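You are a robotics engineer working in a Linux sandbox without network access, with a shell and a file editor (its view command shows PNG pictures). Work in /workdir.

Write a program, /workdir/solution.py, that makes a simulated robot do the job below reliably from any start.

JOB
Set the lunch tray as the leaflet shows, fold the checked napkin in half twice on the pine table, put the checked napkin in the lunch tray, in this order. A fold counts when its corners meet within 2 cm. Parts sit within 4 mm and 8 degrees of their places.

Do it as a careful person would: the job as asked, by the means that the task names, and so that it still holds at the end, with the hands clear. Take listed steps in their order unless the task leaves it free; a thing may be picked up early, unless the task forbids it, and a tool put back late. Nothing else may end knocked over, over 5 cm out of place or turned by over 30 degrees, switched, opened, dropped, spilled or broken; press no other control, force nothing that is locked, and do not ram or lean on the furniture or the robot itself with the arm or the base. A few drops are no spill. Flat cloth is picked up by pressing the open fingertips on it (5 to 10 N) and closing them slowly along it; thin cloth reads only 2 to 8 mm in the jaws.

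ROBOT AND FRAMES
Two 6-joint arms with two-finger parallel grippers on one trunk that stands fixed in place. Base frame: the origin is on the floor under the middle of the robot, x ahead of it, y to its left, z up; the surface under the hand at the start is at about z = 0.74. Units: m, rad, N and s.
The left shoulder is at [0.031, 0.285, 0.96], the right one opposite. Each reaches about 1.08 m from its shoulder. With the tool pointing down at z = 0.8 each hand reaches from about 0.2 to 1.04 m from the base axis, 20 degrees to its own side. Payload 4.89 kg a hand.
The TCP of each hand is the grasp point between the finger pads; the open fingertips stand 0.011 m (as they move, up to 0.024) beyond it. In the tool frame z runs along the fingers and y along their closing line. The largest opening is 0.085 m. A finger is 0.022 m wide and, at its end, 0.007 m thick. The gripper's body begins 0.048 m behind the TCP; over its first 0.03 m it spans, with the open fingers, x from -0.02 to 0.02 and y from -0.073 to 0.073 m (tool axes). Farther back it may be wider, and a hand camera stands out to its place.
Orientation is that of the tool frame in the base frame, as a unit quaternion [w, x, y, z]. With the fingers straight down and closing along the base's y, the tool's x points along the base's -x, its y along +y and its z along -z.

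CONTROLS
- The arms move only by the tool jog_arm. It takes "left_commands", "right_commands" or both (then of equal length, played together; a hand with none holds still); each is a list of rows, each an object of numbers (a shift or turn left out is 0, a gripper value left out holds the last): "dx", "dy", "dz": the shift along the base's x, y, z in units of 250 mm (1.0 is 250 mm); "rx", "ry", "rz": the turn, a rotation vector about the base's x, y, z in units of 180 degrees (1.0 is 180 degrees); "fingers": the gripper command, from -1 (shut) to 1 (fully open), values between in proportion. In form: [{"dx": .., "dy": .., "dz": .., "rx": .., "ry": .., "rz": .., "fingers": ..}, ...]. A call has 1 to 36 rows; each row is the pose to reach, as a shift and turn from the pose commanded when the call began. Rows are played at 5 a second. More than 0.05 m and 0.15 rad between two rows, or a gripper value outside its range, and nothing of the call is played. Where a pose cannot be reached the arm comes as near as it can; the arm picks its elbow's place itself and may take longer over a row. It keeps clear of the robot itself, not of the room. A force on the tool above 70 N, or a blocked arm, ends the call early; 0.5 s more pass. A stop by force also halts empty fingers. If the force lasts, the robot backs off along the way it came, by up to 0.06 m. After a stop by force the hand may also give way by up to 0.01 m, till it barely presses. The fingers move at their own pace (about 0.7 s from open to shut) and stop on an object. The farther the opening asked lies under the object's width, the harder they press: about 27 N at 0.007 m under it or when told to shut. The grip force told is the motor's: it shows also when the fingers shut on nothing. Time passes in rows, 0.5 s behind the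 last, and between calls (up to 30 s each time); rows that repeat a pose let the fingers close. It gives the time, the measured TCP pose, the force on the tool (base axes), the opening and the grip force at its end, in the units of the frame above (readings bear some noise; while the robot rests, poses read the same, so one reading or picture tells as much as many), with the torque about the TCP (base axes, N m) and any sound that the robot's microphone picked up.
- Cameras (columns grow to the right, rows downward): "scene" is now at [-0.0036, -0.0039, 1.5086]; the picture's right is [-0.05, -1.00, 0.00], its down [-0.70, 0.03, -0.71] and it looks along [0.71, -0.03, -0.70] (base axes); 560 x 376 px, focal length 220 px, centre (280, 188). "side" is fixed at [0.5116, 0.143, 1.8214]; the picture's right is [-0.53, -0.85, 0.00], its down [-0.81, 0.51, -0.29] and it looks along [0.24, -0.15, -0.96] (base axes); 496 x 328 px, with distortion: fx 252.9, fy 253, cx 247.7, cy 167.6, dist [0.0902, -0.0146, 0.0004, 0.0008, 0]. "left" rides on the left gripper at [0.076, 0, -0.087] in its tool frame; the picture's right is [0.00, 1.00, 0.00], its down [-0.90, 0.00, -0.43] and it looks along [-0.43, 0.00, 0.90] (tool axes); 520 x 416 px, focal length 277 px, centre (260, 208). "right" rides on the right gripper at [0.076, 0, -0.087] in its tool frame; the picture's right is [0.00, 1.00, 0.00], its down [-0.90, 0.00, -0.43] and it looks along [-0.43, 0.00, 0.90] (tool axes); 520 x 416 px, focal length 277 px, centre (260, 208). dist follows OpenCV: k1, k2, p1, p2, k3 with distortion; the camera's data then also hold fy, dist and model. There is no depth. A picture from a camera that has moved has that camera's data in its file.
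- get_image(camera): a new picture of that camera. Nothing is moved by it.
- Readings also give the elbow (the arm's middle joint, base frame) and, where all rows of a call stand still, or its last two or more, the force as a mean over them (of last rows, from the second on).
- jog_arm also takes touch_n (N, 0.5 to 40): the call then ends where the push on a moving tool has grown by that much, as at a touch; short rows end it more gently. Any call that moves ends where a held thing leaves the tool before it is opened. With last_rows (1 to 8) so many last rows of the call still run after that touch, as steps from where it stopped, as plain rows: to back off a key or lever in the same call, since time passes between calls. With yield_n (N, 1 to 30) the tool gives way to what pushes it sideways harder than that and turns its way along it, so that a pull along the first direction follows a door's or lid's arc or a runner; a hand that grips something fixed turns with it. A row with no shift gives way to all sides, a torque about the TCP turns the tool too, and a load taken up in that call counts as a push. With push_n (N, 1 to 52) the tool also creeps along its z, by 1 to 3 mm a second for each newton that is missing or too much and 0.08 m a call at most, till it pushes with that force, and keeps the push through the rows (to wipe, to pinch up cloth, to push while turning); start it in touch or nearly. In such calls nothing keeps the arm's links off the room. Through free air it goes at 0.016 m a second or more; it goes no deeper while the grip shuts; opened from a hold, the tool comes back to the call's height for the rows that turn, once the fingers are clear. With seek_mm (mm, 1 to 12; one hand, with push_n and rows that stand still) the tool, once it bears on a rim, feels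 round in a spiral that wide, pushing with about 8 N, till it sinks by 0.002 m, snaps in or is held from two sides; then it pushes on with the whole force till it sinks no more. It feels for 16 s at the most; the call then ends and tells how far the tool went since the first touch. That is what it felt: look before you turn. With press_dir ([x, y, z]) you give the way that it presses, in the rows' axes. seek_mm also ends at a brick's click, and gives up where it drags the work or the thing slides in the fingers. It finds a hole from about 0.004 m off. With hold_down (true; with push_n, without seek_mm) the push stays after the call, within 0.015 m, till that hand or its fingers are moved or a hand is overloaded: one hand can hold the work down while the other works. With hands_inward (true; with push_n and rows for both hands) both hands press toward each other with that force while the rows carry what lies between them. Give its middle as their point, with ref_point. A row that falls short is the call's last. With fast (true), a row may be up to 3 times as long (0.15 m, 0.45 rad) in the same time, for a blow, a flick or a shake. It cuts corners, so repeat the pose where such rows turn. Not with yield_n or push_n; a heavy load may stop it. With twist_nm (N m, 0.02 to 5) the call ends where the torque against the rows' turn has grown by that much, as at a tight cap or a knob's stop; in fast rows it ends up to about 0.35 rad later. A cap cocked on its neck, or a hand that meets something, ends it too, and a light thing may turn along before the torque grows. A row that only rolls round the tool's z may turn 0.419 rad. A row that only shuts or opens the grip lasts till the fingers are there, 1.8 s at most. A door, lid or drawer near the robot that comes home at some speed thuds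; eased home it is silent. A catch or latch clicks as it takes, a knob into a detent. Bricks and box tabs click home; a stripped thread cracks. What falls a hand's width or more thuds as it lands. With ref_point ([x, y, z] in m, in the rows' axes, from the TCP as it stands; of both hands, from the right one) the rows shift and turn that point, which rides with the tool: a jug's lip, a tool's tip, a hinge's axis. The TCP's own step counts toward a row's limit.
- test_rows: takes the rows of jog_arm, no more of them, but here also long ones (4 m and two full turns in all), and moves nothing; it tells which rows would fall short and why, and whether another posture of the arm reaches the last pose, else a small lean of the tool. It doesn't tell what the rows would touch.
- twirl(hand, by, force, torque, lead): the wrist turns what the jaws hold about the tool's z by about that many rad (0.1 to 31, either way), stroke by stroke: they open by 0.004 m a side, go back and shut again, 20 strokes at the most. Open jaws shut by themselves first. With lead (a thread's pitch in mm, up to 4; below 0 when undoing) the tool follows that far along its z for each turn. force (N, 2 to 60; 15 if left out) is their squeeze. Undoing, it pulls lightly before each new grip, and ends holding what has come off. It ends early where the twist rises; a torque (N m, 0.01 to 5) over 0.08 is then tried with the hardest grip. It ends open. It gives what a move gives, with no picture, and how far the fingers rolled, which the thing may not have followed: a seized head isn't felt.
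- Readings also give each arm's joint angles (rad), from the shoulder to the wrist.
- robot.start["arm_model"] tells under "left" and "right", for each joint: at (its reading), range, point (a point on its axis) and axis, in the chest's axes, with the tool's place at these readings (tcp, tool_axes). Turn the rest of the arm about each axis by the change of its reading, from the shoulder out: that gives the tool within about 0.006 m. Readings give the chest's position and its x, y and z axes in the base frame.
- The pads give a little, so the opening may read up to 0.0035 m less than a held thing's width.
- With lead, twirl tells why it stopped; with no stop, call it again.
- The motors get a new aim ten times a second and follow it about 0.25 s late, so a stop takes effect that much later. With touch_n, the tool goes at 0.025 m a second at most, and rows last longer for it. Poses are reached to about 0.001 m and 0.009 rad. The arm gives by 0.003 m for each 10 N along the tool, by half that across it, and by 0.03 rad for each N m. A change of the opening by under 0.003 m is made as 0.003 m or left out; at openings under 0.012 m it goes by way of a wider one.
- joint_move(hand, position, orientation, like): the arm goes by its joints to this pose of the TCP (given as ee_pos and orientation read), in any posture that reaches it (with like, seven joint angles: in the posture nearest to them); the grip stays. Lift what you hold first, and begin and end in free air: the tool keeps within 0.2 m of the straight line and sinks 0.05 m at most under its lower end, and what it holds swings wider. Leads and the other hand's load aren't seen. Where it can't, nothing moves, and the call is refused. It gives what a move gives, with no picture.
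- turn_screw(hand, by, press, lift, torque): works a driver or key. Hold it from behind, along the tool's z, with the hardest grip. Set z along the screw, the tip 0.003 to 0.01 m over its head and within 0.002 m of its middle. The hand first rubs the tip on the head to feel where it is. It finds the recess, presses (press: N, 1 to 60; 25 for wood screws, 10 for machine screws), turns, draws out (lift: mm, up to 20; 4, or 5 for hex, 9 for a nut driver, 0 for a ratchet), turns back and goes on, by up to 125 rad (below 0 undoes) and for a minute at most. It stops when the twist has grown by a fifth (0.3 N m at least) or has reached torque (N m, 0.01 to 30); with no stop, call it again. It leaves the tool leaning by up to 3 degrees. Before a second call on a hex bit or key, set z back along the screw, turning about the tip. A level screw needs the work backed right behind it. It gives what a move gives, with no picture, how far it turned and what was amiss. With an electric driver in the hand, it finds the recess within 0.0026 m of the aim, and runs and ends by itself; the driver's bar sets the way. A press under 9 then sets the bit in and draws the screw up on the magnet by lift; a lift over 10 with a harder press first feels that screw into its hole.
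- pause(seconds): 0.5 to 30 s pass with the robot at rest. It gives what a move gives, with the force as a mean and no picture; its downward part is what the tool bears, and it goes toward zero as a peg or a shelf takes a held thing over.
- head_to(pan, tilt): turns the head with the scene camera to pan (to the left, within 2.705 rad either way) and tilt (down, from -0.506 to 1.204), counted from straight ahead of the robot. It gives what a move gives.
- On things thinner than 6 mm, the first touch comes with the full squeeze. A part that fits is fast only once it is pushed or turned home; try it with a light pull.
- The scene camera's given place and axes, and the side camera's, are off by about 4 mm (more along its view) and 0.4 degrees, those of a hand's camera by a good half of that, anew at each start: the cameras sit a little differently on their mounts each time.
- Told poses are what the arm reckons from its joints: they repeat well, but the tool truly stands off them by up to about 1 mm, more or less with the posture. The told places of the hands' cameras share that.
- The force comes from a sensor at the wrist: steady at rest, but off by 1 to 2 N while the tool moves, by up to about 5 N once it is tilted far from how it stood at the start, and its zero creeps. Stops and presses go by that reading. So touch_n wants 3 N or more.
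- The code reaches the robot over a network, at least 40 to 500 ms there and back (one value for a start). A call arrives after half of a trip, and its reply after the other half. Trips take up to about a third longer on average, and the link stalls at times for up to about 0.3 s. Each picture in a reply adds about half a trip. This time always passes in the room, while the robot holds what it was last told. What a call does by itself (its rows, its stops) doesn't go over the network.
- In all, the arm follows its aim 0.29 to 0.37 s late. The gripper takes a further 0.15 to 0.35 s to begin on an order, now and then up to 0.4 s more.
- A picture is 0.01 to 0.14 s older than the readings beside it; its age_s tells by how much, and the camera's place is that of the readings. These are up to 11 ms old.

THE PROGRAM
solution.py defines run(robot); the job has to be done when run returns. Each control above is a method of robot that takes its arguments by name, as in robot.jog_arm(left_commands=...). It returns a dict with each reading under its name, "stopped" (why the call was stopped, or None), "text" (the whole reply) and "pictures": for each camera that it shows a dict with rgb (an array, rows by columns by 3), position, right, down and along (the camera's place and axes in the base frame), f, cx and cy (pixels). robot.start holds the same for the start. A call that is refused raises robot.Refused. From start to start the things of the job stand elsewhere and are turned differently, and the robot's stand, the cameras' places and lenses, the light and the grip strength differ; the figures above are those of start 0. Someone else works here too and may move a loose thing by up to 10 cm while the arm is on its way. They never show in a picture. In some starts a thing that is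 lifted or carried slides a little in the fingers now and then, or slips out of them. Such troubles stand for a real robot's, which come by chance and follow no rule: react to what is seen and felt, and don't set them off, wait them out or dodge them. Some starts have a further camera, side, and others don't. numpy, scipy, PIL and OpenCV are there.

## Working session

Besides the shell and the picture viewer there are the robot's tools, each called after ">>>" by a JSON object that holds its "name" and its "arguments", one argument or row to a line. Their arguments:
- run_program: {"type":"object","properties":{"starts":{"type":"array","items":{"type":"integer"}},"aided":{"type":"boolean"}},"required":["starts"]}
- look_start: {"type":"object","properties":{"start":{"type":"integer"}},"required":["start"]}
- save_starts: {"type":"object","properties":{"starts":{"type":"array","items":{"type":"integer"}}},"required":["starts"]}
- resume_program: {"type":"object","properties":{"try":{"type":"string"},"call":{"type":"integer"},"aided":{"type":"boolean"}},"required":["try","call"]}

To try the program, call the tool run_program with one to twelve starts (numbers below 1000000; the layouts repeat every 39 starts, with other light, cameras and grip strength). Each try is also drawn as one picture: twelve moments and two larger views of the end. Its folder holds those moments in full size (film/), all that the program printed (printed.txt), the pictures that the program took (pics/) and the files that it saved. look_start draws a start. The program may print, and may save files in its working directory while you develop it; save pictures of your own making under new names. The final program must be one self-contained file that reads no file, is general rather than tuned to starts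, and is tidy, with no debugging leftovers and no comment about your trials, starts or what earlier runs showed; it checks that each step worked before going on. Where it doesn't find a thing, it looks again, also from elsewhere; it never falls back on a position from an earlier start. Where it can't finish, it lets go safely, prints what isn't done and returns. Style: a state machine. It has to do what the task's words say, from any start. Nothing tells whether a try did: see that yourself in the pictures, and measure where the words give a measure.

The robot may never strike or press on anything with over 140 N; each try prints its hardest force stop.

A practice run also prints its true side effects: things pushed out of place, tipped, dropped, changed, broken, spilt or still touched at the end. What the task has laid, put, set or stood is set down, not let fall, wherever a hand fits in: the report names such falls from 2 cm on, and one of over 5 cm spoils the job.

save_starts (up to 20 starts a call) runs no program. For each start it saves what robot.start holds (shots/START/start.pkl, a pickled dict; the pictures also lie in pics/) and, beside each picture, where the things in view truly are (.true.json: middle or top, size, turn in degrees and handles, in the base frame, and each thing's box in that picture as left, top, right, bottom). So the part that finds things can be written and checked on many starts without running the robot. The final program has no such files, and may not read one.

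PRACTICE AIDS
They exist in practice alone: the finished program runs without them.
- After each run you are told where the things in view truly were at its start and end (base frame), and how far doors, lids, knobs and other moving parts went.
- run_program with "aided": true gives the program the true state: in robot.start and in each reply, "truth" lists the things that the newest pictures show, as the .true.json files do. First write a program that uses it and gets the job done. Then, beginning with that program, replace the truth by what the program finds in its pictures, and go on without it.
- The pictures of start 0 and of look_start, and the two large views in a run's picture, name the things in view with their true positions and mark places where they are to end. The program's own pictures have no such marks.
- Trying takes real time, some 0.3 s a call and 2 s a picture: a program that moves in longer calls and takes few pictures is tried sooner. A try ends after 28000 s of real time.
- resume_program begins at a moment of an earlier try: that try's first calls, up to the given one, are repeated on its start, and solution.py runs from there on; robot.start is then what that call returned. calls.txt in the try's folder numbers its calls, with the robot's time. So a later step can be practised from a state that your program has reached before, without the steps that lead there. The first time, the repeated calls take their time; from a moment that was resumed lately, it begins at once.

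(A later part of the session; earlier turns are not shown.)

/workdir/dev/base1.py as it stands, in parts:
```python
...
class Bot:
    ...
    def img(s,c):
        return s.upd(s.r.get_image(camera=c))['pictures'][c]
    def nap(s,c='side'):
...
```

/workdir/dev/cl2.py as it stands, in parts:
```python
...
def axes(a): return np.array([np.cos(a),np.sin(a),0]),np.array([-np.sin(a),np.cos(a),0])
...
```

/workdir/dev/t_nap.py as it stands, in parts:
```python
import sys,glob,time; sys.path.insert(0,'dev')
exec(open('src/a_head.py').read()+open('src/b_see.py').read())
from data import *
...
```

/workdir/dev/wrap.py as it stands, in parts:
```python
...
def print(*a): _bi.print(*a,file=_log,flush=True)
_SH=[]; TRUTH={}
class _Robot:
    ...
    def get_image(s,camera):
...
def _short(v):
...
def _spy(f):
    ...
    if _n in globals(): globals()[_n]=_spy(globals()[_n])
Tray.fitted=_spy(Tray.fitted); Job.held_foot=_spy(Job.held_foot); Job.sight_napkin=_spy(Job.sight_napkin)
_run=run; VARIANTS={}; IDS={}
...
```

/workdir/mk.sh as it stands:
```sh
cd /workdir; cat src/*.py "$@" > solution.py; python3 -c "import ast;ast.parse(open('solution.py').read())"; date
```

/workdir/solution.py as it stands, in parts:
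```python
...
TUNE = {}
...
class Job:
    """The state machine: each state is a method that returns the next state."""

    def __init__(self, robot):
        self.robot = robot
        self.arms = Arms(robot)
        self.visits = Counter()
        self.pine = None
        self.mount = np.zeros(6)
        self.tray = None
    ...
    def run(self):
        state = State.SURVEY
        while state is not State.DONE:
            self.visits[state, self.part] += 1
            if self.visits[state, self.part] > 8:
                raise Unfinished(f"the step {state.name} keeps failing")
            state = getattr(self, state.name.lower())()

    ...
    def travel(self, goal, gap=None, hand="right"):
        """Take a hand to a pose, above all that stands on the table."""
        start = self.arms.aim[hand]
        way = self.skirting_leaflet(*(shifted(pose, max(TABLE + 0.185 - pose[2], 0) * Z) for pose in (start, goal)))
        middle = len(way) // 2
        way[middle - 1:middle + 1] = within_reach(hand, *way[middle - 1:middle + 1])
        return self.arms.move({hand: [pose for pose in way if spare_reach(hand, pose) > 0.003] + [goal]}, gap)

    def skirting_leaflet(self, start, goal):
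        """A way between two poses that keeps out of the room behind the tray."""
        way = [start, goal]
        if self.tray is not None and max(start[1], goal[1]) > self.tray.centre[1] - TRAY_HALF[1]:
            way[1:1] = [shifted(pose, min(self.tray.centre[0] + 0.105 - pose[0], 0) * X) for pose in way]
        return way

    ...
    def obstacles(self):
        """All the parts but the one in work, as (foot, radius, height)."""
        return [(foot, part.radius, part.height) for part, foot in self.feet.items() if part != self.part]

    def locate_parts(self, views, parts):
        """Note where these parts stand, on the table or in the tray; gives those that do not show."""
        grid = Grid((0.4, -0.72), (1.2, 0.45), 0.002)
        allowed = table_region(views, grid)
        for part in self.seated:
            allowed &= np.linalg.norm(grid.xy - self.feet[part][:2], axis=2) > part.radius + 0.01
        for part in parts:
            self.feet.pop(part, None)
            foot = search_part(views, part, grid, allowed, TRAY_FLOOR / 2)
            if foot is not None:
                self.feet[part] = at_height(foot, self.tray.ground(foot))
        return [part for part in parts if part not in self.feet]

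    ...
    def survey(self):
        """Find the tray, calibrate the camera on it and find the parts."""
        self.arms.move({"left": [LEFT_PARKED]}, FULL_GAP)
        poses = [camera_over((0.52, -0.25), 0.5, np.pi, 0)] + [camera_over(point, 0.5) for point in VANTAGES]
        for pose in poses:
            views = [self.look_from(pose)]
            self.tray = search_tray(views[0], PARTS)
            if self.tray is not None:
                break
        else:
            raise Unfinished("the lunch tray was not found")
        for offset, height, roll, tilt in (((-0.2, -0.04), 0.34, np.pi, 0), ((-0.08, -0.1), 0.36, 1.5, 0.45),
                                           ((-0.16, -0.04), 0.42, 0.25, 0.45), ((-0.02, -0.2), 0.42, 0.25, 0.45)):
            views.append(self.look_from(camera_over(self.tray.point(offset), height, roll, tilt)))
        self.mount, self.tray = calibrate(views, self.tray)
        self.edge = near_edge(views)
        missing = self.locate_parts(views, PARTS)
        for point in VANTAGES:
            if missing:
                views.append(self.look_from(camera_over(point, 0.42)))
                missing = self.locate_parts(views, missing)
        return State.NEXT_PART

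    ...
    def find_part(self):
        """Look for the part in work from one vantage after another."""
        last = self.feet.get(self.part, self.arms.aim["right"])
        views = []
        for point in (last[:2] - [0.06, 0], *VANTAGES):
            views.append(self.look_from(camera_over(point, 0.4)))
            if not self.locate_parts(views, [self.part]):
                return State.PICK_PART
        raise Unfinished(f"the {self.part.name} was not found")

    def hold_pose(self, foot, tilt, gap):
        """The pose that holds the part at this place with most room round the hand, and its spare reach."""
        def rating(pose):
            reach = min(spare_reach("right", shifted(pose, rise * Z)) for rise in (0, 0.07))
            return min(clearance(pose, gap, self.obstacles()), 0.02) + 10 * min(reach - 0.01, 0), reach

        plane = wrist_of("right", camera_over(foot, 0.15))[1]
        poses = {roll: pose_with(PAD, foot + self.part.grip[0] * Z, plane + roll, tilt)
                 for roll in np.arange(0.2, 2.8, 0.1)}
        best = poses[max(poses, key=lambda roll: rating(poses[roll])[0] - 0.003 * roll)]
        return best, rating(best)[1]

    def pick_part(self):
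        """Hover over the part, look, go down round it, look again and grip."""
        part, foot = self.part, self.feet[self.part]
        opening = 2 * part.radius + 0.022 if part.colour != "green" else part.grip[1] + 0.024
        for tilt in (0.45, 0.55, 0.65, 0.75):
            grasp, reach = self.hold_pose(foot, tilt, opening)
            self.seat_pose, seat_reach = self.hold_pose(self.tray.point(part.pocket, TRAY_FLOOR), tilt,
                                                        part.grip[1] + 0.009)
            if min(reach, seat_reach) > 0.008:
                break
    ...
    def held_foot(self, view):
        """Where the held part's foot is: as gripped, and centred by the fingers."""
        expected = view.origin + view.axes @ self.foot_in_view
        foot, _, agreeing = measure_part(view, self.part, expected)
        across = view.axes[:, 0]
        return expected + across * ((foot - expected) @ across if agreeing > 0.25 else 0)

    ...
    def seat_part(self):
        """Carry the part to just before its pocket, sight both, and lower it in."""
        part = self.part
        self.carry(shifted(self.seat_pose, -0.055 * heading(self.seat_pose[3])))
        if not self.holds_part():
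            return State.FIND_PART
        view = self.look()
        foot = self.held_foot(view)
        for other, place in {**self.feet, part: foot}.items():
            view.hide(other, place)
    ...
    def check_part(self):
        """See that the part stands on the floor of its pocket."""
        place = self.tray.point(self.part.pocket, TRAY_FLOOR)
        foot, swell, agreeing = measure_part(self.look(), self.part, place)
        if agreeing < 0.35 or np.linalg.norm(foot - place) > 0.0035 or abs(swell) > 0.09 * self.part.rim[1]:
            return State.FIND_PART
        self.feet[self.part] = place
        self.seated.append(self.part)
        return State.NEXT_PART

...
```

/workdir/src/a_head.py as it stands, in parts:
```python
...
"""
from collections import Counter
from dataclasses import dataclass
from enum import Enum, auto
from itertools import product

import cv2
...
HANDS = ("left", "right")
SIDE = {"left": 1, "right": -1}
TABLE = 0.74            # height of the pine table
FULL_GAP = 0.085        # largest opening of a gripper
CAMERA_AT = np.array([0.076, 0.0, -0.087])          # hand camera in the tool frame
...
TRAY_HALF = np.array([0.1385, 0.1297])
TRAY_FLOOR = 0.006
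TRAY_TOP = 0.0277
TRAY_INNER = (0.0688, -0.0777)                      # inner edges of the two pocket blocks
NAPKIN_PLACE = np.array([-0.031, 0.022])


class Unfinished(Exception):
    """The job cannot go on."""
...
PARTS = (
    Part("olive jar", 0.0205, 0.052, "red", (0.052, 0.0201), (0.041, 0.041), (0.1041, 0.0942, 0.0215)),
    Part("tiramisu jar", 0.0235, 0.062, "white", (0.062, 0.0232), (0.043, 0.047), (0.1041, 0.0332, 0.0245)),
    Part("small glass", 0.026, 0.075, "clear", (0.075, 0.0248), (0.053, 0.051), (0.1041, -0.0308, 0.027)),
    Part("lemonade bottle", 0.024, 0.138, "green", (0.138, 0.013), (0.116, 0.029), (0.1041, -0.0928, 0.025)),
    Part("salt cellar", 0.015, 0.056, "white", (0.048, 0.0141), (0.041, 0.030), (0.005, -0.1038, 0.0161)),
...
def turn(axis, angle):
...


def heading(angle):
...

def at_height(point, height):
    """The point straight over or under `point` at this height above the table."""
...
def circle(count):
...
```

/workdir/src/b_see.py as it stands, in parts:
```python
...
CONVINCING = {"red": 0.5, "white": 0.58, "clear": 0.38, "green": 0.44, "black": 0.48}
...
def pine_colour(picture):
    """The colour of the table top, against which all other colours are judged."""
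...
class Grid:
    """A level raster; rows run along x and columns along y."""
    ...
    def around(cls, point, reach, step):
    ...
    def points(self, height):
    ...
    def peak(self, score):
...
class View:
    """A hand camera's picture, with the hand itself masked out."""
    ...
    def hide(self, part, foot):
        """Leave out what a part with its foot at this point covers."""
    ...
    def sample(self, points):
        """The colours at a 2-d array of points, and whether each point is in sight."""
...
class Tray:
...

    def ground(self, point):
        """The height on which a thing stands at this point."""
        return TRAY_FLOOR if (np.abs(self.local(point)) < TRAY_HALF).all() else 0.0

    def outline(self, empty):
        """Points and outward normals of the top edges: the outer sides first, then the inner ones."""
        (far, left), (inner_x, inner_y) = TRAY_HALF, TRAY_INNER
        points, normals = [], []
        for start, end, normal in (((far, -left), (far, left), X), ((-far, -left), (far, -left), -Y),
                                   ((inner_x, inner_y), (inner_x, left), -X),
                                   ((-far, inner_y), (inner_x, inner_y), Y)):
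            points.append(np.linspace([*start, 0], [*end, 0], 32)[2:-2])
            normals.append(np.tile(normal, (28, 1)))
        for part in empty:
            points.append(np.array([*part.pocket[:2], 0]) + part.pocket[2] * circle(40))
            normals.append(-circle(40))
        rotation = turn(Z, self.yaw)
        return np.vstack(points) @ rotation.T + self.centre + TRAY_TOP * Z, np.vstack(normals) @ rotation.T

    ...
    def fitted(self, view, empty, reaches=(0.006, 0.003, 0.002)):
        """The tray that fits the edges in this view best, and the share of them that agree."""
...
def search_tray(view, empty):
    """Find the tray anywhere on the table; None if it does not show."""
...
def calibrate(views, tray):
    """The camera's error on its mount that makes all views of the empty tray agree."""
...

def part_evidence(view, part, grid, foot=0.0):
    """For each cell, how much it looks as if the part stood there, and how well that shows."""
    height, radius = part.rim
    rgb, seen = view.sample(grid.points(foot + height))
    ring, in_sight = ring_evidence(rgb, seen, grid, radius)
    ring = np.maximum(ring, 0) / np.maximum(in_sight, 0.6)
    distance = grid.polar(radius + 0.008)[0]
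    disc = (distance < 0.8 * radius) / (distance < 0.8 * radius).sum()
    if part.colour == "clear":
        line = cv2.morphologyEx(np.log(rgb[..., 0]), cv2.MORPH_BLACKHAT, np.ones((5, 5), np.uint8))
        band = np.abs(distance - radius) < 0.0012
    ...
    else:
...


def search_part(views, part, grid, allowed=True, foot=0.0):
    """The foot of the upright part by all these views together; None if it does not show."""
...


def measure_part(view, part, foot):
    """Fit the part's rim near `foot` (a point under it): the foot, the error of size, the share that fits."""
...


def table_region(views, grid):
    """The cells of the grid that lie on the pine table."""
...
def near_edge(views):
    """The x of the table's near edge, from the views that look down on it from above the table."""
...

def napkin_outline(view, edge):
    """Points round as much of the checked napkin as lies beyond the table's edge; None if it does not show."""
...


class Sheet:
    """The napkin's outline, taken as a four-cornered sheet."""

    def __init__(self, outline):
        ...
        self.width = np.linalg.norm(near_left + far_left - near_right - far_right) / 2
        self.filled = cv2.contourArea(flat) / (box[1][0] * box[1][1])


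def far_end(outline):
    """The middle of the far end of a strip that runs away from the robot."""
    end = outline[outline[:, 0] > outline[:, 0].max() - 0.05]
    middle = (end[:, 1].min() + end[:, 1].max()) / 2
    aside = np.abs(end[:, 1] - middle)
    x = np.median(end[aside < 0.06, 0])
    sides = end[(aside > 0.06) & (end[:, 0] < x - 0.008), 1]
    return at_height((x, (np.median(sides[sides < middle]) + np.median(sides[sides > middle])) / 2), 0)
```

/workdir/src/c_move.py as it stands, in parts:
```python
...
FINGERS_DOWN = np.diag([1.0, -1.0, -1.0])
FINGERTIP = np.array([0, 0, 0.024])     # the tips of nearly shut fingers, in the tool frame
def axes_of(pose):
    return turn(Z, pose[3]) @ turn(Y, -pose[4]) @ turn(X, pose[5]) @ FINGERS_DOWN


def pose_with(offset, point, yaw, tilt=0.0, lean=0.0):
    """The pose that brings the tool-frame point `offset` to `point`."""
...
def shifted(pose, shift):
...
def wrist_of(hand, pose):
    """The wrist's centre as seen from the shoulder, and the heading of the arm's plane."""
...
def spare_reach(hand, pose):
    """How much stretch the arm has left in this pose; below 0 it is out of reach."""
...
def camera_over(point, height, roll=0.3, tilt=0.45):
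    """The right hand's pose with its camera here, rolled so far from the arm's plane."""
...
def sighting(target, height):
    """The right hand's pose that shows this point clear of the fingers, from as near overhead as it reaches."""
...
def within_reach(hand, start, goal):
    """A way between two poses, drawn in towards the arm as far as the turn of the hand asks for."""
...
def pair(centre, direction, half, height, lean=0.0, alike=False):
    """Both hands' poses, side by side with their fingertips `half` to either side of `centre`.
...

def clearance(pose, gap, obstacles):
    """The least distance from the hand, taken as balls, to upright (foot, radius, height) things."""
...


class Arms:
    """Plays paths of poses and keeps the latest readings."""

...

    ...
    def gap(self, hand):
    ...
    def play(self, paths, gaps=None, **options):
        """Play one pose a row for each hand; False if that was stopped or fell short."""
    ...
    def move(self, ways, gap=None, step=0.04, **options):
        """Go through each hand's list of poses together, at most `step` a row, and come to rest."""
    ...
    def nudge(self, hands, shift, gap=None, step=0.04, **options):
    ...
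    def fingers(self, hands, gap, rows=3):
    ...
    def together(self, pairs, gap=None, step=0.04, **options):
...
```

View /workdir/runs/022_start1040/film.png

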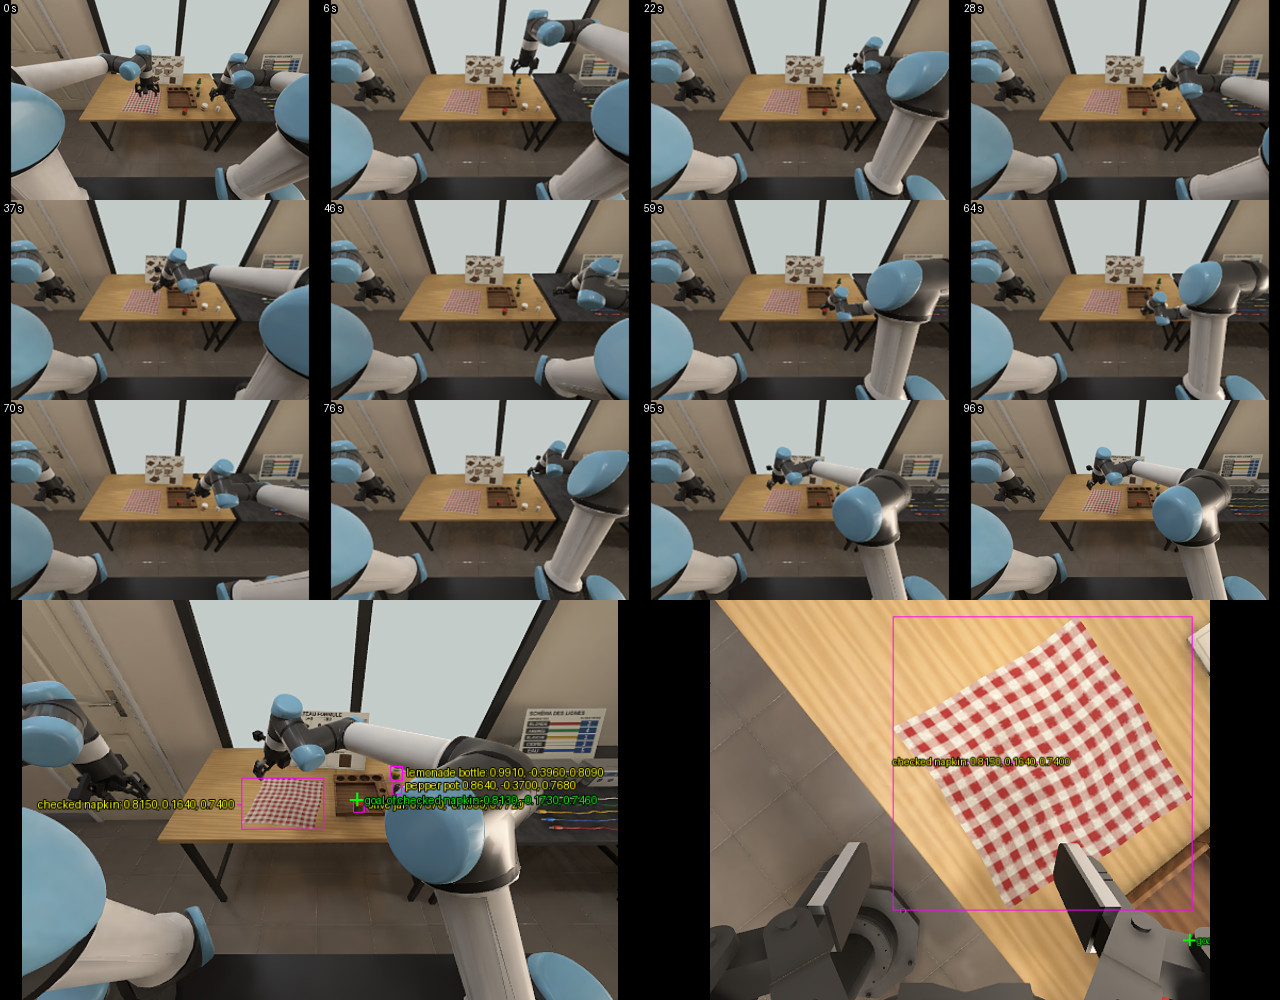

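```bash
cd /workdir && cp -r src tmp/src_029 && python3 - <<'E'
s=open('src/b_see.py').read()

# ground heights of the tray
old=s[s.index("    def ground(self, point):"):s.index("    def outline(self, empty):")]
new='''    def ground(self, points, part):
        """The heights on which this part would stand at these points."""
        local = self.local(points)
        raised = (local[..., 0] > TRAY_INNER[0]) | (local[..., 1] < TRAY_INNER[1])
        for *middle, radius in (other.pocket for other in PARTS if other.pocket[2] > part.radius):
            raised &= np.linalg.norm(local - middle, axis=-1) > radius - part.radius + 0.004
        return np.where(raised, TRAY_TOP, TRAY_FLOOR) * (np.abs(local) < TRAY_HALF).all(axis=-1)

'''
s=s.replace(old,new)
old=s[s.index("def search_part("):s.index("def measure_part(")]
new='''def search_part(views, part, grid, tray, allowed=True):
    """The foot of the upright part by all these views together; None if it does not show."""
    ground = tray.ground(grid.xy, part)
    best, found = CONVINCING[part.colour], None
    for level in np.unique(ground):
        evidence = [part_evidence(view, part, grid, level) for view in views]
        score = sum(score * sight for score, sight in evidence) / (sum(sight for _, sight in evidence) + 0.2)
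        place, top = grid.peak(score * (allowed & (ground == level)))
        if top > best:
            best, found = top, at_height(place, level)
    return found


'''
s=s.replace(old,new).replace("def part_evidence(view, part, grid, foot=0.0):","def part_evidence(view, part, grid, foot):")

old=s[s.index("def napkin_outline("):s.index("class Sheet:")]
new='''def cloth_mask(view, grid):
    """The cells of a millimetre grid that show checked cloth, and those in sight."""
    rgb, seen = view.sample(grid.points(0.002))
    red, green, blue = np.moveaxis(np.log(cv2.blur(rgb, (3, 3))), -1, 0)
    undyed = (green - blue < -0.2) & (seen > 0)
    checks = cv2.morphologyEx((undyed & (red - green > 0.06)).astype(np.uint8), cv2.MORPH_OPEN, np.ones((5, 5)))
    near_checks = cv2.dilate(checks, cv2.getStructuringElement(cv2.MORPH_ELLIPSE, (45, 45))) > 0
    cloth = (undyed & near_checks & ((red - green > -0.02) | (green > -0.25))).astype(np.uint8)
    for operation in (cv2.MORPH_CLOSE, cv2.MORPH_OPEN):
        cloth = cv2.morphologyEx(cloth, operation, np.ones((5, 5)))
    return cloth, seen


def napkin_outline(view, edge):
    """Points round as much of the checked napkin as lies beyond the table's edge; None if it does not show."""
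    grid = Grid((edge + 0.003, -0.45), (edge + 0.65, 0.75), 0.001)
    patches = cv2.findContours(cloth_mask(view, grid)[0], cv2.RETR_EXTERNAL, cv2.CHAIN_APPROX_NONE)[0]
    largest = max(patches, key=cv2.contourArea, default=None)
    if largest is None or cv2.contourArea(largest) < 4000:
        return None
    return grid.points(0)[largest[:, 0, 1], largest[:, 0, 0]]


'''
s=s.replace(old,new)
s=s.replace('''        self.filled = cv2.contourArea(flat) / (box[1][0] * box[1][1])
''','''        self.filled = cv2.contourArea(flat) / (box[1][0] * box[1][1])

    def folds(self):
        """How often the napkin is folded in half, judged by its size; None if it fits no neat fold."""
        for count, (length, width) in enumerate(np.array([(1, 1), (1, 0.5), (0.5, 0.5)]) * NAPKIN_SIDE):
            if -0.04 < self.length - length < 0.02 and abs(self.width - width) < 0.02 and self.filled > 0.82:
                return count
        return None

    def still_there(self, view):
        """Whether the cloth still covers what this view shows of its place."""
        grid = Grid.around(self.centre, 0.25, 0.001)
        cloth, seen = cloth_mask(view, grid)
        place = np.zeros_like(cloth)
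        cv2.fillConvexPoly(place, ((self.corners[:, :2] - grid.xy[0, 0]) / grid.step)[:, ::-1].astype(np.int32), 1)
        place = cv2.erode(place & (seen > 0), np.ones((25, 25))) > 0
        return (place & (cloth == 0)).sum() < 800
''')
open('src/b_see.py','w').write(s)

s=open('src/a_head.py').read()
s=s.replace("NAPKIN_PLACE = np.array([-0.031, 0.022])\n","NAPKIN_PLACE = np.array([-0.031, 0.022])          # the middle of the large compartment\nNAPKIN_SIDE = 0.322\n")
open('src/a_head.py','w').write(s)
E
cat > src/e_cloth.py <<'E'

    # ---- folding the napkin

    def sight_napkin(self, near, height):
        """Look until the whole napkin shows in the middle of the picture; gives the last view."""
        self.travel(LEFT_PARKED, FULL_GAP, "left")
        elsewhere = [self.tray.point(offset) for offset in ((-0.1, 0.35), (0.1, 0.5), (-0.1, 0.6), (-0.1, 0))]
        for _ in range(8):
            view = self.look_from(sighting(near, height))
            outline = napkin_outline(view, self.edge)
            if outline is None and not elsewhere:
                break
            if outline is None:
                near, height = elsewhere.pop(0), 0.54
                continue
            self.sheet = Sheet(outline)
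            if np.linalg.norm(self.sheet.centre - at_height(near, 0)) < 0.05:
                return view
            near = self.sheet.centre
        raise Unfinished("the napkin was not found")

    def glide(self, keys, half=GRIP_HALF, step=0.016, alike=False):
        """Move both hands, at a fixed spacing, through keys of (x, y, direction, height, lean)."""
        way = [np.array(keys[0])]
        for key in map(np.array, keys[1:]):
            count = int(np.linalg.norm((key - way[-1]) * [1, 1, 0.17, 1, 0.14]) / step) + 2
            way += list(np.linspace(way[-1], key, count)[1:])
        if not self.arms.together([pair(key, key[2], half, *key[3:], alike) for key in way]):
            raise Unfinished("the hands were held up at the napkin")

    def bring_hands(self, poses, gap):
        """Take both hands to these poses; False if the napkin has been moved meanwhile."""
        self.travel(poses["right"], gap)
        return self.sheet.still_there(self.look()) and self.travel(poses["left"], gap, "left")

    def holds_cloth(self):
        return all(0.0007 < self.arms.gap(hand) < 0.015 for hand in HANDS)

    def let_go(self, gap, comb=0.0):
        """Open both hands and lift them off the cloth; with `comb` they stroke its held end flat."""
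        self.arms.fingers(HANDS, gap)
        self.arms.nudge(HANDS, comb * X + 0.03 * Z, step=0.008)
        self.arms.nudge(HANDS, 0.1 * Z - 1.2 * comb * X)

    def find_napkin(self):
        """See how the napkin lies, and so whether the last fold is good and what comes next."""
        if self.sheet is None:
            self.expected = self.tray.point((-0.03, 0.37))
        self.sight_napkin(self.expected, (0.54, 0.46, 0.38)[self.folds or 0])
        sheet, self.expected, self.folds = self.sheet, self.sheet.centre, self.sheet.folds()
        if self.folds is None:
            raise Unfinished("the napkin lies neither flat nor neatly folded")
        if self.folds == 0:
            upright = pair(sheet.centre, sheet.yaw, PINCH_HALF, 0.05, alike=True)
            return State.DRAW_NAPKIN if any(pose[4:].any() for pose in upright.values()) else State.FIRST_FOLD
        overhang = self.edge + NAPKIN_SIDE / self.folds - sheet.far[0]
        if overhang < 0.002 or abs(sheet.yaw) > 0.1:
            return State.DRAW_NAPKIN
        return State.SECOND_FOLD if self.folds == 1 else State.CARRY_NAPKIN

    def draw_napkin(self):
        """Slide the napkin by its near end: when flat to where both hands reach, else over the table's edge."""
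        sheet = self.sheet
        half = sheet.width / 2 - 0.03
        hem = sheet.near + 0.035 * heading(sheet.yaw)
        start = pair(hem, sheet.yaw, half, 0.006, alike=half > 0.1)
        if not self.bring_hands({hand: shifted(pose, 0.09 * Z) for hand, pose in start.items()}, 0.02):
            return State.FIND_NAPKIN
        self.arms.together([start])
        goal = at_height((self.edge + 0.035 + (-OVERHANG if self.folds else 0.02),
                          self.tray.point(TRAY_HALF)[1] + sheet.width / 2 + (0.05 if self.folds else 0.03)), 0)
        paths = {hand: [pose] * 3 for hand, pose in start.items()}
        for share in np.linspace(0, 1, 13)[1:]:
            yaw = sheet.yaw * (1 - share)
            for hand, pose in start.items():
                tip = hem + share * (goal - hem) + SIDE[hand] * half * heading(yaw + np.pi / 2) + 0.006 * Z
                paths[hand].append(pose_with(FINGERTIP, tip, pose[3] + yaw - sheet.yaw, *pose[4:]))
        self.arms.play(paths, push_n=3, press_dir=[0, 0, -1])
        self.arms.nudge(HANDS, 0.1 * Z, step=0.015)
        self.expected = goal + (sheet.length / 2 - 0.035) * X
        return State.FIND_NAPKIN

    def first_fold(self):
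        """Pinch both ends of the napkin's midline, lift till the halves hang together, and lay them down.

        The strip is laid beside the tray, with one end just over the table's edge.
        """
        centre, yaw = self.sheet.centre, self.sheet.yaw + MIDLINE_SKEW
        down = pair(centre, yaw, PINCH_HALF, 0.006, alike=True)
        if not self.bring_hands({hand: shifted(pose, 0.095 * Z) for hand, pose in down.items()}, 0.035):
            return State.FIND_NAPKIN
        self.arms.together([down])
        gaps = [0.035] * 4 + list(np.linspace(0.03, 0, 7)) + [0]
        self.arms.play({hand: [down[hand]] * len(gaps) for hand in HANDS}, gaps, push_n=7, press_dir=[0, 0, -1])
        if not self.holds_cloth():
            self.let_go(0.035)
            return State.FIND_NAPKIN
        x = self.edge + NAPKIN_SIDE / 2
        for y in self.tray.point(TRAY_HALF)[1] + np.arange(0.04, 0.2, 0.01):
            if abs(pair((x + 0.005, y), -np.pi / 2, PINCH_HALF, 0.01, -0.25, True)["left"][4]) < 0.2:
                break
        laying = [(x + inward, y + aside, -np.pi / 2, height, lean) for inward, aside, height, lean in (
            (0.005, 0.24, 0.19, 0), (0.005, 0.23, 0.165, 0), (0.005, 0.15, 0.135, 0), (0.005, 0.09, 0.08, -0.1),
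            (0.005, 0.01, 0.01, -0.25), (-OVERHANG, 0, 0.01, -0.25))]
        self.glide([(*centre[:2], yaw, 0.002, 0), (*centre[:2], yaw, 0.19, 0), laying[0]], PINCH_HALF, alike=True)
        self.glide(laying, PINCH_HALF, alike=True)
        self.let_go(0.025)
        self.expected, self.folds = at_height((x, y + 0.08), 0), 1
        return State.FIND_NAPKIN

    def take_at_edge(self, y, sweep):
        """Grip what overhangs the table's edge by its faces; gives the key at which it is held, or None.

        The lower fingers lift the overhang.  With `sweep` the upper ones draw more cloth into the jaws.
        """
        opening = 0.06
        held = np.array([self.edge + 0.002, y, 0, 0.004, LEAN])
        lifted = held + opening / 2 * np.array([np.cos(LEAN), 0, 0, np.sin(LEAN), 0])
        ready = lifted - [0.002, 0, 0, 0.026, 0]
        over = (ready[0] - 0.02, y, 0, 0.12, 0.3)
        if not self.bring_hands(pair(over, 0, GRIP_HALF + 0.02, *over[3:]), opening):
            return None
        way_in = [over, (ready[0] - 0.05, y, 0, 0.05, LEAN), ready - [0.05, 0, 0, 0, 0], ready]
        self.glide(way_in, step=0.02)
        start = ready if sweep else lifted
        if not sweep:
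            self.glide([ready, start], step=0.005)
        shares = np.minimum(np.arange(1, 12) / 8, 1)
        pairs = [pair(key, 0, GRIP_HALF, *key[3:]) for key in start + shares[:, None] * (held - start)]
        self.arms.play({hand: [poses[hand] for poses in pairs] for hand in HANDS}, list(opening * (1 - shares)))
        if self.holds_cloth():
            return held
        self.let_go(0.015, -0.02)
        return None

    def strip_end(self):
        """Where the far end of the held strip lies."""
        outline = napkin_outline(self.look(), self.edge)
        if outline is None:
            raise Unfinished("the far end of the napkin does not show")
        return far_end(outline)

    def second_fold(self):
        """Take the strip's near end, draw the strip back and lay that end on the far one."""
        held = self.take_at_edge(self.sheet.near[1], sweep=True)
        if held is None:
            return State.FIND_NAPKIN
        slack = held + [0.065, 0, 0, 0.09, -0.3]
        self.glide([held, slack])
        in_jaws = NAPKIN_SIDE - (self.strip_end()[0] + 0.006 - held[0])
        top = np.array([self.edge - 0.025, held[1], 0, 0.17, 0.1])
        self.glide([slack, top])
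        for _ in range(4):
            end = self.strip_end()
            excess = end[0] - (self.edge + NAPKIN_SIDE / 2 - 0.028)
            if excess < 0.003:
                break
            self.glide([top, top - [excess, 0, 0, 0, 0]], step=0.008)
            top[0] -= excess
        x, aside = end[0] - in_jaws + 0.002, end[1] - held[1]
        self.glide([top, (x - 0.09, held[1] + 0.4 * aside, 0, 0.125, 0),
                    (x - 0.03, held[1] + 0.8 * aside, 0, 0.06, -0.18), (x, end[1], 0, 0.014, -0.25)], step=0.012)
        self.let_go(0.02, comb=0.025)
        self.expected, self.folds = end - 0.07 * X, 2
        return State.FIND_NAPKIN

    def carry_napkin(self):
        """Take the folded napkin by its spine and draw it over the tray's near rim into the compartment.

        The rim presses the hanging layers together, so that they land as one.
        """
        self.update_tray()
        held = self.take_at_edge(self.sheet.near[1] + 0.003, sweep=False)
        if held is None:
            return State.FIND_NAPKIN
        hang = self.sheet.far[0] - held[0]
        laying = [(*self.tray.point((beyond - TRAY_HALF[0], NAPKIN_PLACE[1]))[:2], self.tray.yaw, height, 0.3)
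                  for beyond, height in ((-0.05, 0.19), (-0.05, hang + 0.004), (0.01, hang - 0.01),
                                         (0.06, 0.08), (0.12, 0.035), (0.15, 0.02))]
        self.glide([held, (held[0] + 0.06, held[1], 0, 0.19, 0.3), laying[0]])
        self.glide(laying)
        self.let_go(0.02, comb=0.018)
        return State.CHECK_NAPKIN

    def check_napkin(self):
        """See that the napkin lies folded in its compartment and that every part is still in its pocket."""
        place = self.tray.point(NAPKIN_PLACE)
        view = self.sight_napkin(place, 0.36)
        if np.linalg.norm(self.sheet.centre - place) > 0.04 or self.sheet.folds() != 2:
            raise Unfinished("the napkin does not lie folded in the tray")
        self.napkin_placed = True
        self.seated = [part for part in PARTS if self.in_pocket(view, part, 0.006)]
        return State.NEXT_PART
E
cat > src/d_job.py <<'E'


# --------------------------------------------------------------------- job

class State(Enum):
    SURVEY = auto()
    NEXT_PART = auto()
    FIND_PART = auto()
    PICK_PART = auto()
    SEAT_PART = auto()
    PUT_BACK = auto()
    CHECK_PART = auto()
    FIND_NAPKIN = auto()
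    DRAW_NAPKIN = auto()
    FIRST_FOLD = auto()
    SECOND_FOLD = auto()
    CARRY_NAPKIN = auto()
    CHECK_NAPKIN = auto()
    DONE = auto()


RIGHT = ("right",)
PAD = np.array([0, 0, 0.012])           # the point between the pads that lies on a held part's axis
LEFT_PARKED = np.array([0.45, 0.52, 1.08, np.pi, 0, 0])
VANTAGES = ((0.62, -0.25), (0.82, -0.42), (0.62, 0.02), (0.8, -0.12), (0.55, -0.5), (0.68, 0.2))
PINCH_HALF = NAPKIN_SIDE / 2 - 0.018    # half the spacing of the hands on the flat napkin
GRIP_HALF = 0.057                       # and on the folded one
MIDLINE_SKEW = 0.016                    # the napkin is not cut quite square
OVERHANG = 0.012                        # how far the folded napkin is laid over the table's edge
LEAN = 0.7                              # the lean of the fingers that take it there


class Job:
    """The state machine: each state is a method that returns the next state."""

    def __init__(self, robot):
        self.robot = robot
        self.arms = Arms(robot)
        self.visits = Counter()
        self.pine = None                # the table's colour
        self.mount = np.zeros(6)        # the camera's error on its mount
        self.edge = None                # x of the table's near edge
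        self.tray = None
        self.feet = {}                  # where each part was last seen standing
        self.seated = []
        self.part = None                # the part in work
        self.pick_pose = self.seat_pose = self.foot_in_view = None
        self.sheet = None               # the napkin as last seen
        self.expected = None            # where to look for it next
        self.folds = 0
        self.napkin_placed = False

    def run(self):
        state = State.SURVEY
        while state is not State.DONE:
            self.visits[state, self.part] += 1
            if self.visits[state, self.part] > 12:
                raise Unfinished(f"the step {state.name} keeps failing")
            state = getattr(self, state.name.lower())()

    def undone(self):
        steps = [f"stand the {part.name} in its pocket" for part in self.empty_pockets()]
        steps += ["fold the napkin twice"] * (self.folds != 2)
        return steps + ["put the napkin in the tray"] * (not self.napkin_placed)

    def give_up(self):
        """Set down whatever the hands hold and lift them clear."""
        if self.part is not None and self.pick_pose is not None and self.holds_part():
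            self.put_back()
        hands = [hand for hand in HANDS if self.arms.gap(hand) < 0.015]
        if hands:
            drop = min(self.arms.aim[hand][2] for hand in hands) - TABLE - 0.04
            self.arms.nudge(hands, -max(drop, 0) * Z, step=0.005, touch_n=5)
            self.arms.fingers(hands, 0.03)
        for hand in HANDS:
            self.arms.nudge((hand,), max(TABLE + 0.22 - self.arms.aim[hand][2], 0) * Z, step=0.02)

    # ---- looking

    def look(self):
        picture = self.robot.get_image(camera="right")["pictures"]["right"]
        if self.pine is None:
            self.pine = pine_colour(picture)
        return View(picture, self.arms.gap("right"), self.pine, self.mount)

    def look_from(self, pose):
        self.travel(pose, FULL_GAP)
        return self.look()

    def travel(self, goal, gap=None, hand="right"):
        """Take a hand to a pose, above all that stands on the table."""
        start = self.arms.aim[hand]
        way = self.skirting_leaflet(*(shifted(pose, max(TABLE + 0.185 - pose[2], 0) * Z) for pose in (start, goal)))
        middle = len(way) // 2
        way[middle - 1:middle + 1] = within_reach(hand, *way[middle - 1:middle + 1])
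        return self.arms.move({hand: [pose for pose in way if spare_reach(hand, pose) > 0.003] + [goal]}, gap)

    def skirting_leaflet(self, start, goal):
        """A way between two poses that keeps out of the room behind the tray."""
        way = [start, goal]
        if self.tray is not None and max(start[1], goal[1]) > self.tray.centre[1] - TRAY_HALF[1]:
            way[1:1] = [shifted(pose, min(self.tray.centre[0] + 0.105 - pose[0], 0) * X) for pose in way]
        return way

    def empty_pockets(self):
        return [part for part in PARTS if part not in self.seated]

    def obstacles(self):
        """All the parts but the one in work, as (foot, radius, height)."""
        return [(foot, part.radius, part.height) for part, foot in self.feet.items() if part != self.part]

    def find_tray(self, poses):
        """Look for the tray from these poses, then from one vantage after another; gives the view."""
        for pose in poses + [camera_over(point, 0.5) for point in VANTAGES]:
            view = self.look_from(pose)
            tray = search_tray(view, self.empty_pockets())
            if tray is not None:
                self.tray = tray
                self.feet.update({part: tray.point(part.pocket, TRAY_FLOOR) for part in self.seated})
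                return view
        raise Unfinished("the lunch tray was not found")

    def update_tray(self):
        self.find_tray([sighting(self.tray.centre, 0.42)])

    def locate_parts(self, views, parts):
        """Note where these parts stand, on the table or in the tray; gives those that do not show."""
        grid = Grid((0.4, -0.72), (1.2, 0.45), 0.002)
        allowed = table_region(views, grid)
        for part in self.seated:
            allowed &= np.linalg.norm(grid.xy - self.feet[part][:2], axis=2) > part.radius + 0.01
        for part in parts:
            self.feet.pop(part, None)
            foot = search_part(views, part, grid, self.tray, allowed)
            if foot is not None:
                self.feet[part] = foot
        return [part for part in parts if part not in self.feet]

    # ---- setting the tray

    def survey(self):
        """Find the tray, calibrate the camera on it and find the parts."""
        self.arms.move({"left": [LEFT_PARKED]}, FULL_GAP)
        views = [self.find_tray([camera_over((0.52, -0.25), 0.5, np.pi, 0)])]
        for offset, height, roll, tilt in (((-0.2, -0.04), 0.34, np.pi, 0), ((-0.08, -0.1), 0.36, 1.5, 0.45),
                                           ((-0.16, -0.04), 0.42, 0.25, 0.45), ((-0.02, -0.2), 0.42, 0.25, 0.45)):
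            views.append(self.look_from(camera_over(self.tray.point(offset), height, roll, tilt)))
        self.mount, self.tray = calibrate(views, self.tray)
        self.edge = near_edge(views)
        missing = self.locate_parts(views, PARTS)
        for point in VANTAGES:
            if missing:
                views.append(self.look_from(camera_over(point, 0.42)))
                missing = self.locate_parts(views, missing)
        return State.NEXT_PART

    def next_part(self):
        self.part = next(iter(self.empty_pockets()), None)
        if self.part is None:
            return State.DONE if self.napkin_placed else State.FIND_NAPKIN
        return State.PICK_PART if self.part in self.feet else State.FIND_PART

    def find_part(self):
        """Look for the part in work from one vantage after another."""
        last = self.feet.get(self.part, self.arms.aim["right"])
        views = []
        for point in (last[:2] - [0.06, 0], *VANTAGES):
            views.append(self.look_from(camera_over(point, 0.4)))
            if not self.locate_parts(views, [self.part]):
                return State.PICK_PART
        raise Unfinished(f"the {self.part.name} was not found")

    def hold_pose(self, foot, tilt, gap):
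        """The pose that holds the part at this place with most room round the hand, and its spare reach."""
        def rating(pose):
            reach = min(spare_reach("right", shifted(pose, rise * Z)) for rise in (0, 0.07))
            return min(clearance([pose], gap, self.obstacles()), 0.02) + 10 * min(reach - 0.01, 0), reach

        plane = wrist_of("right", camera_over(foot, 0.15))[1]
        poses = {roll: pose_with(PAD, foot + self.part.grip[0] * Z, plane + roll, tilt)
                 for roll in np.arange(0.2, 2.8, 0.1)}
        best = poses[max(poses, key=lambda roll: rating(poses[roll])[0] - 0.003 * roll)]
        return best, rating(best)[1]

    def pick_part(self):
        """Hover over the part, look, go down round it, look again and grip."""
        part, foot = self.part, self.feet[self.part]
        opening = 2 * part.radius + 0.022 if part.colour != "green" else part.grip[1] + 0.024
        for tilt in (0.45, 0.55, 0.65, 0.75):
            grasp, reach = self.hold_pose(foot, tilt, opening)
            self.seat_pose, seat_reach = self.hold_pose(self.tray.point(part.pocket, TRAY_FLOOR), tilt,
                                                        part.grip[1] + 0.009)
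            if min(reach, seat_reach) > 0.008:
                break
        drop = (part.height - part.grip[0] + 0.028) * Z
        self.travel(shifted(grasp, drop), opening)
        view = self.look()
        seen = search_part([view], part, Grid.around(foot, 0.13, 0.0015), self.tray)
        if seen is None:
            return State.FIND_PART
        self.feet[part] = measure_part(view, part, seen)[0]
        if np.linalg.norm(self.feet[part] - foot) > 0.009:
            return State.PICK_PART
        self.pick_pose = shifted(grasp, self.feet[part] - foot)
        arrived = self.arms.move({"right": [shifted(self.pick_pose, drop - 0.005 * Z), self.pick_pose]},
                                 step=0.008, touch_n=6)
        view = self.look()
        foot, swell, agreeing = measure_part(view, part, self.feet[part])
        if not arrived or agreeing < 0.45 or abs(swell) > 0.001:
            self.arms.nudge(RIGHT, 0.08 * Z, step=0.02)
            return State.FIND_PART
        self.foot_in_view = (foot - view.origin) @ view.axes
        self.arms.fingers(RIGHT, 0.0)
        if not self.holds_part():
            self.arms.fingers(RIGHT, opening)
            return State.FIND_PART
        return State.SEAT_PART

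    def holds_part(self):
        return abs(self.arms.gap("right") - self.part.grip[1]) < 0.005

    def held_foot(self, view):
        """Where the held part's foot is: as gripped, and centred by the fingers."""
        expected = view.origin + view.axes @ self.foot_in_view
        foot, _, agreeing = measure_part(view, self.part, expected)
        across = view.axes[:, 0]
        return expected + across * ((foot - expected) @ across if agreeing > 0.25 else 0)

    def carry(self, goal):
        """Take the held part to a pose, low over the table, and round rather than over what is in the way."""
        start, obstacles = self.arms.aim["right"], self.obstacles()
        known = np.array([start[:2], goal[:2]] + [foot[:2] for foot, _, _ in obstacles])
        turnings = Grid(known.min(axis=0), known.max(axis=0) + 0.001, 0.04).xy.reshape(-1, 2)
        turnings = sorted([start[:2], *turnings], key=lambda xy: np.linalg.norm(known[:2] - xy, axis=1).sum())

        def ways(height):
            first, last = (np.r_[pose[:2], TABLE + height + self.part.grip[0] + 0.011, pose[3:]] for pose in (start, goal))
            for turning in turnings:
                for turned in (0.5, 0, 1):
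                    middle = np.r_[turning, (first + turned * (last - first))[2:]]
                    yield self.skirting_leaflet(first, middle) + self.skirting_leaflet(middle, last)[1:]

        def free(way, height):
            poses = np.vstack([np.linspace(a, b, int(np.abs((b - a) * [1, 1, 1, 0.1, 0.1, 0.1]).max() / 0.012) + 2)
                               for a, b in zip(way, way[1:])])
            return (all(foot[2] + tall + 0.012 < TABLE + height
                        or np.linalg.norm(poses[:, :2] - foot[:2], axis=1).min() > radius + self.part.radius + 0.015
                        for foot, radius, tall in obstacles)
                    and clearance(poses, self.part.grip[1], obstacles) > 0.012
                    and min(spare_reach("right", pose) for pose in poses[::3]) > 0.002)

        way = next((way for height in (0.043, 0.075, 0.095, 0.16) for way in ways(height) if free(way, height)),
                   next(ways(0.16)))
        return self.arms.move({"right": way}, step=0.025)

    def lower_part(self, depth):
        """Lower the held part till it bears on something."""
        self.arms.nudge(RIGHT, -depth * Z, step=0.0017, touch_n=4)

    def release_part(self):
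        self.arms.fingers(RIGHT, self.arms.gap("right") + 0.009)
        self.arms.nudge(RIGHT, (self.part.height - self.part.grip[0] + 0.03) * Z, step=0.015)

    def seat_part(self):
        """Carry the part to just before its pocket, sight both, and lower it in."""
        part = self.part
        self.carry(shifted(self.seat_pose, -0.055 * heading(self.seat_pose[3])))
        if not self.holds_part():
            return self.lost_part()
        view = self.look()
        foot = self.held_foot(view)
        for other, place in {**self.feet, part: foot}.items():
            view.hide(other, place)
        tray, agreeing = self.tray.fitted(view, self.empty_pockets())
        if agreeing < 0.6:
            return State.PUT_BACK
        self.tray = tray
        mouth = tray.point(part.pocket, TRAY_TOP)
        shift = mouth + 0.014 * Z - foot
        self.arms.move({"right": [shifted(self.arms.aim["right"], shift * [1, 1, k]) for k in (0, 1)]}, step=0.025)
        if not self.holds_part():
            return self.lost_part()
        level = shifted(self.arms.aim["right"], mouth - self.held_foot(self.look()))
        rise = 0.011
        for offset in np.vstack([np.zeros(3), 0.0015 * circle(6), 0.003 * circle(12)]):
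            self.arms.move({"right": [shifted(level, offset + rise * Z)]}, step=0.003)
            self.lower_part(rise + 0.027)
            rise = self.arms.aim["right"][2] - level[2] + 0.004
            if not self.holds_part():
                return self.lost_part()
            if rise < -0.002:
                self.release_part()
                return State.CHECK_PART
            self.arms.nudge(RIGHT, 0.004 * Z)
        return State.PUT_BACK

    def lost_part(self):
        """The part has slipped out: look for it where the hand is."""
        self.feet[self.part] = at_height(self.arms.aim["right"], 0)
        self.arms.nudge(RIGHT, 0.05 * Z, step=0.015)
        return State.FIND_PART

    def put_back(self):
        """Stand the part where it was picked up and look for the tray anew."""
        self.carry(self.pick_pose)
        self.arms.move({"right": [shifted(self.pick_pose, 0.015 * Z)]}, step=0.015)
        if not self.holds_part():
            return self.lost_part()
        self.lower_part(0.022)
        self.release_part()
        self.update_tray()
        return State.PICK_PART

    def in_pocket(self, view, part, within):
        place = self.tray.point(part.pocket, TRAY_FLOOR)
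        foot, swell, agreeing = measure_part(view, part, place)
        return agreeing > 0.35 and np.linalg.norm(foot - place) < within and abs(swell) < 0.09 * part.rim[1]

    def check_part(self):
        """See that the part stands on the floor of its pocket."""
        self.feet[self.part] = self.tray.point(self.part.pocket, TRAY_FLOOR)
        if not self.in_pocket(self.look(), self.part, 0.0035):
            return State.FIND_PART
        self.seated.append(self.part)
        return State.NEXT_PART
E
cat > src/f_run.py <<'E'


def run(robot):
    job = Job(robot)
    try:
        job.run()
    except (Unfinished, robot.Refused) as trouble:
        print(f"Stopped: {trouble}.  Not done: {'; '.join(job.undone())}.")
        with suppress(Unfinished, robot.Refused):
            job.give_up()
E
python3 - <<'E'
s=open('/workdir/src/a_head.py').read()
s=s.replace("from collections import Counter\n","from collections import Counter\nfrom contextlib import suppress\n").replace("from itertools import product\n","")
open('/workdir/src/a_head.py','w').write(s)
s=open('/workdir/src/c_move.py').read()
old=s[s.index("def clearance("):s.index("class Arms:")]
new='''def clearance(poses, gap, obstacles):
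    """The least distance from the hand in these poses, taken as balls, to upright (foot, radius, height) things."""
    balls = [(0, 0, -0.09, 0.042), (0, 0, -0.14, 0.045), (*CAMERA_AT, 0.025)]
    for side in (1, -1):
        balls += [(0, side * (gap / 2 + 0.004), 0.012, 0.012), (0, side * (gap / 2 + 0.012), -0.02, 0.015),
                  (0, side * (gap / 4 + 0.032), -0.058, 0.02)]
    balls, poses = np.array(balls), np.array(poses)
    centres = poses[:, None, :3] + balls[:, :3] @ axes_of(poses).transpose(0, 2, 1)
    least = 1.0
    for foot, radius, height in obstacles:
        beside = np.maximum(np.linalg.norm(centres[..., :2] - foot[:2], axis=-1) - radius, 0)
        over = np.maximum(centres[..., 2] - foot[2] - height, 0)
        least = min(least, (np.hypot(beside, over) - balls[:, 3]).min())
    return least


'''
s=s.replace(old,new)
s=s.replace("    return turn(Z, pose[3]) @ turn(Y, -pose[4]) @ turn(X, pose[5]) @ FINGERS_DOWN","    return Rotation.from_euler(\"ZYX\", pose[..., 3:] * [1, -1, 1]).as_matrix() @ FINGERS_DOWN")
open('/workdir/src/c_move.py','w').write(s)
s=open('/workdir/dev/wrap.py').read()
s=s.replace("_SH=[]; TRUTH={}","_SH=[]; TRUTH={}; TUNE={}")
s=s.replace("Job.sight_napkin=_spy(Job.sight_napkin)","Sheet.still_there=_spy(Sheet.still_there); Job.in_pocket=_spy(Job.in_pocket)\n_sn=Job.sight_napkin\ndef _sn2(self,*a):\n    r=_sn(self,*a); print('    sheet',_short(self.sheet),self.sheet.folds()); return r\nJob.sight_napkin=_sn2")
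open('/workdir/dev/wrap.py','w').write(s)
E
cat dev/data.py; cat dev/t_part.py; sh mk.sh dev/wrap.py
```

```text
import json,glob,numpy as np
from vis import load
def shots(d):
    L=json.load(open(d+'/shots.json')); F=[f for f in sorted(glob.glob(d+'/pics/*.png')) if '/000' not in f]
    out=[]; tr={}
    for l,f in zip(L,F):
        for t in l['truth'] or []: tr[t['name']+('_top' if 'top' in t else '')]=t
        out.append(dict(l,file=f,T=dict(tr)))
    return out
exec(open('dev/t_tray.py').read().split("if __name__")[0])
R={}
for d in sorted(glob.glob('runs/021_*')):
    sh,V=views(d); T=search_tray(V[0],PARTS); m,T=calibrate(V[:4],T)
    for v in V: v.remount(m)
    grid=Grid((0.45,-0.7),(1.15,0.4),0.002); t=time.time(); out=[]
    for p in PARTS:
        c=np.array(sh[3]['T'][p.name]['centre'])
        far=np.linalg.norm(grid.xy-c[:2],axis=2)>0.015
        ev=[part_evidence(v,p,grid) for v in V[:4]]
        sc=sum(s*w for s,w in ev)/(sum(w for _,w in ev)+0.2)
        a,sa=grid.peak(sc*~far); b,sb=grid.peak(sc*far)
        out.append('%.2f/%.2f(%2.0f)'%(sa,sb,1000*np.linalg.norm((a-c)[:2])))
        if sb>0.6*sa: print('  ',p.name,c,b)
        for s,v in zip(sh,V):
            if s['tag'].endswith(p.name):
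                c=np.array(s['T'][p.name]['centre']); g=Grid.around(c,0.13,0.0015); far=np.linalg.norm(g.xy-c[:2],axis=2)>0.012
                s_,w=part_evidence(v,p,g); sc=s_*w/(w+0.2)
                R.setdefault((p.name,s['tag'][:2]),[]).append((g.peak(sc*~far)[1],g.peak(sc*far)[1]))
    print(d[-4:],*out,'%.1f'%(time.time()-t))
for k,v in R.items(): v=np.array(v); print(k,np.sort(v[:,0])[:4],np.sort(v[:,1])[-3:])
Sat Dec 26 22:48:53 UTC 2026
```

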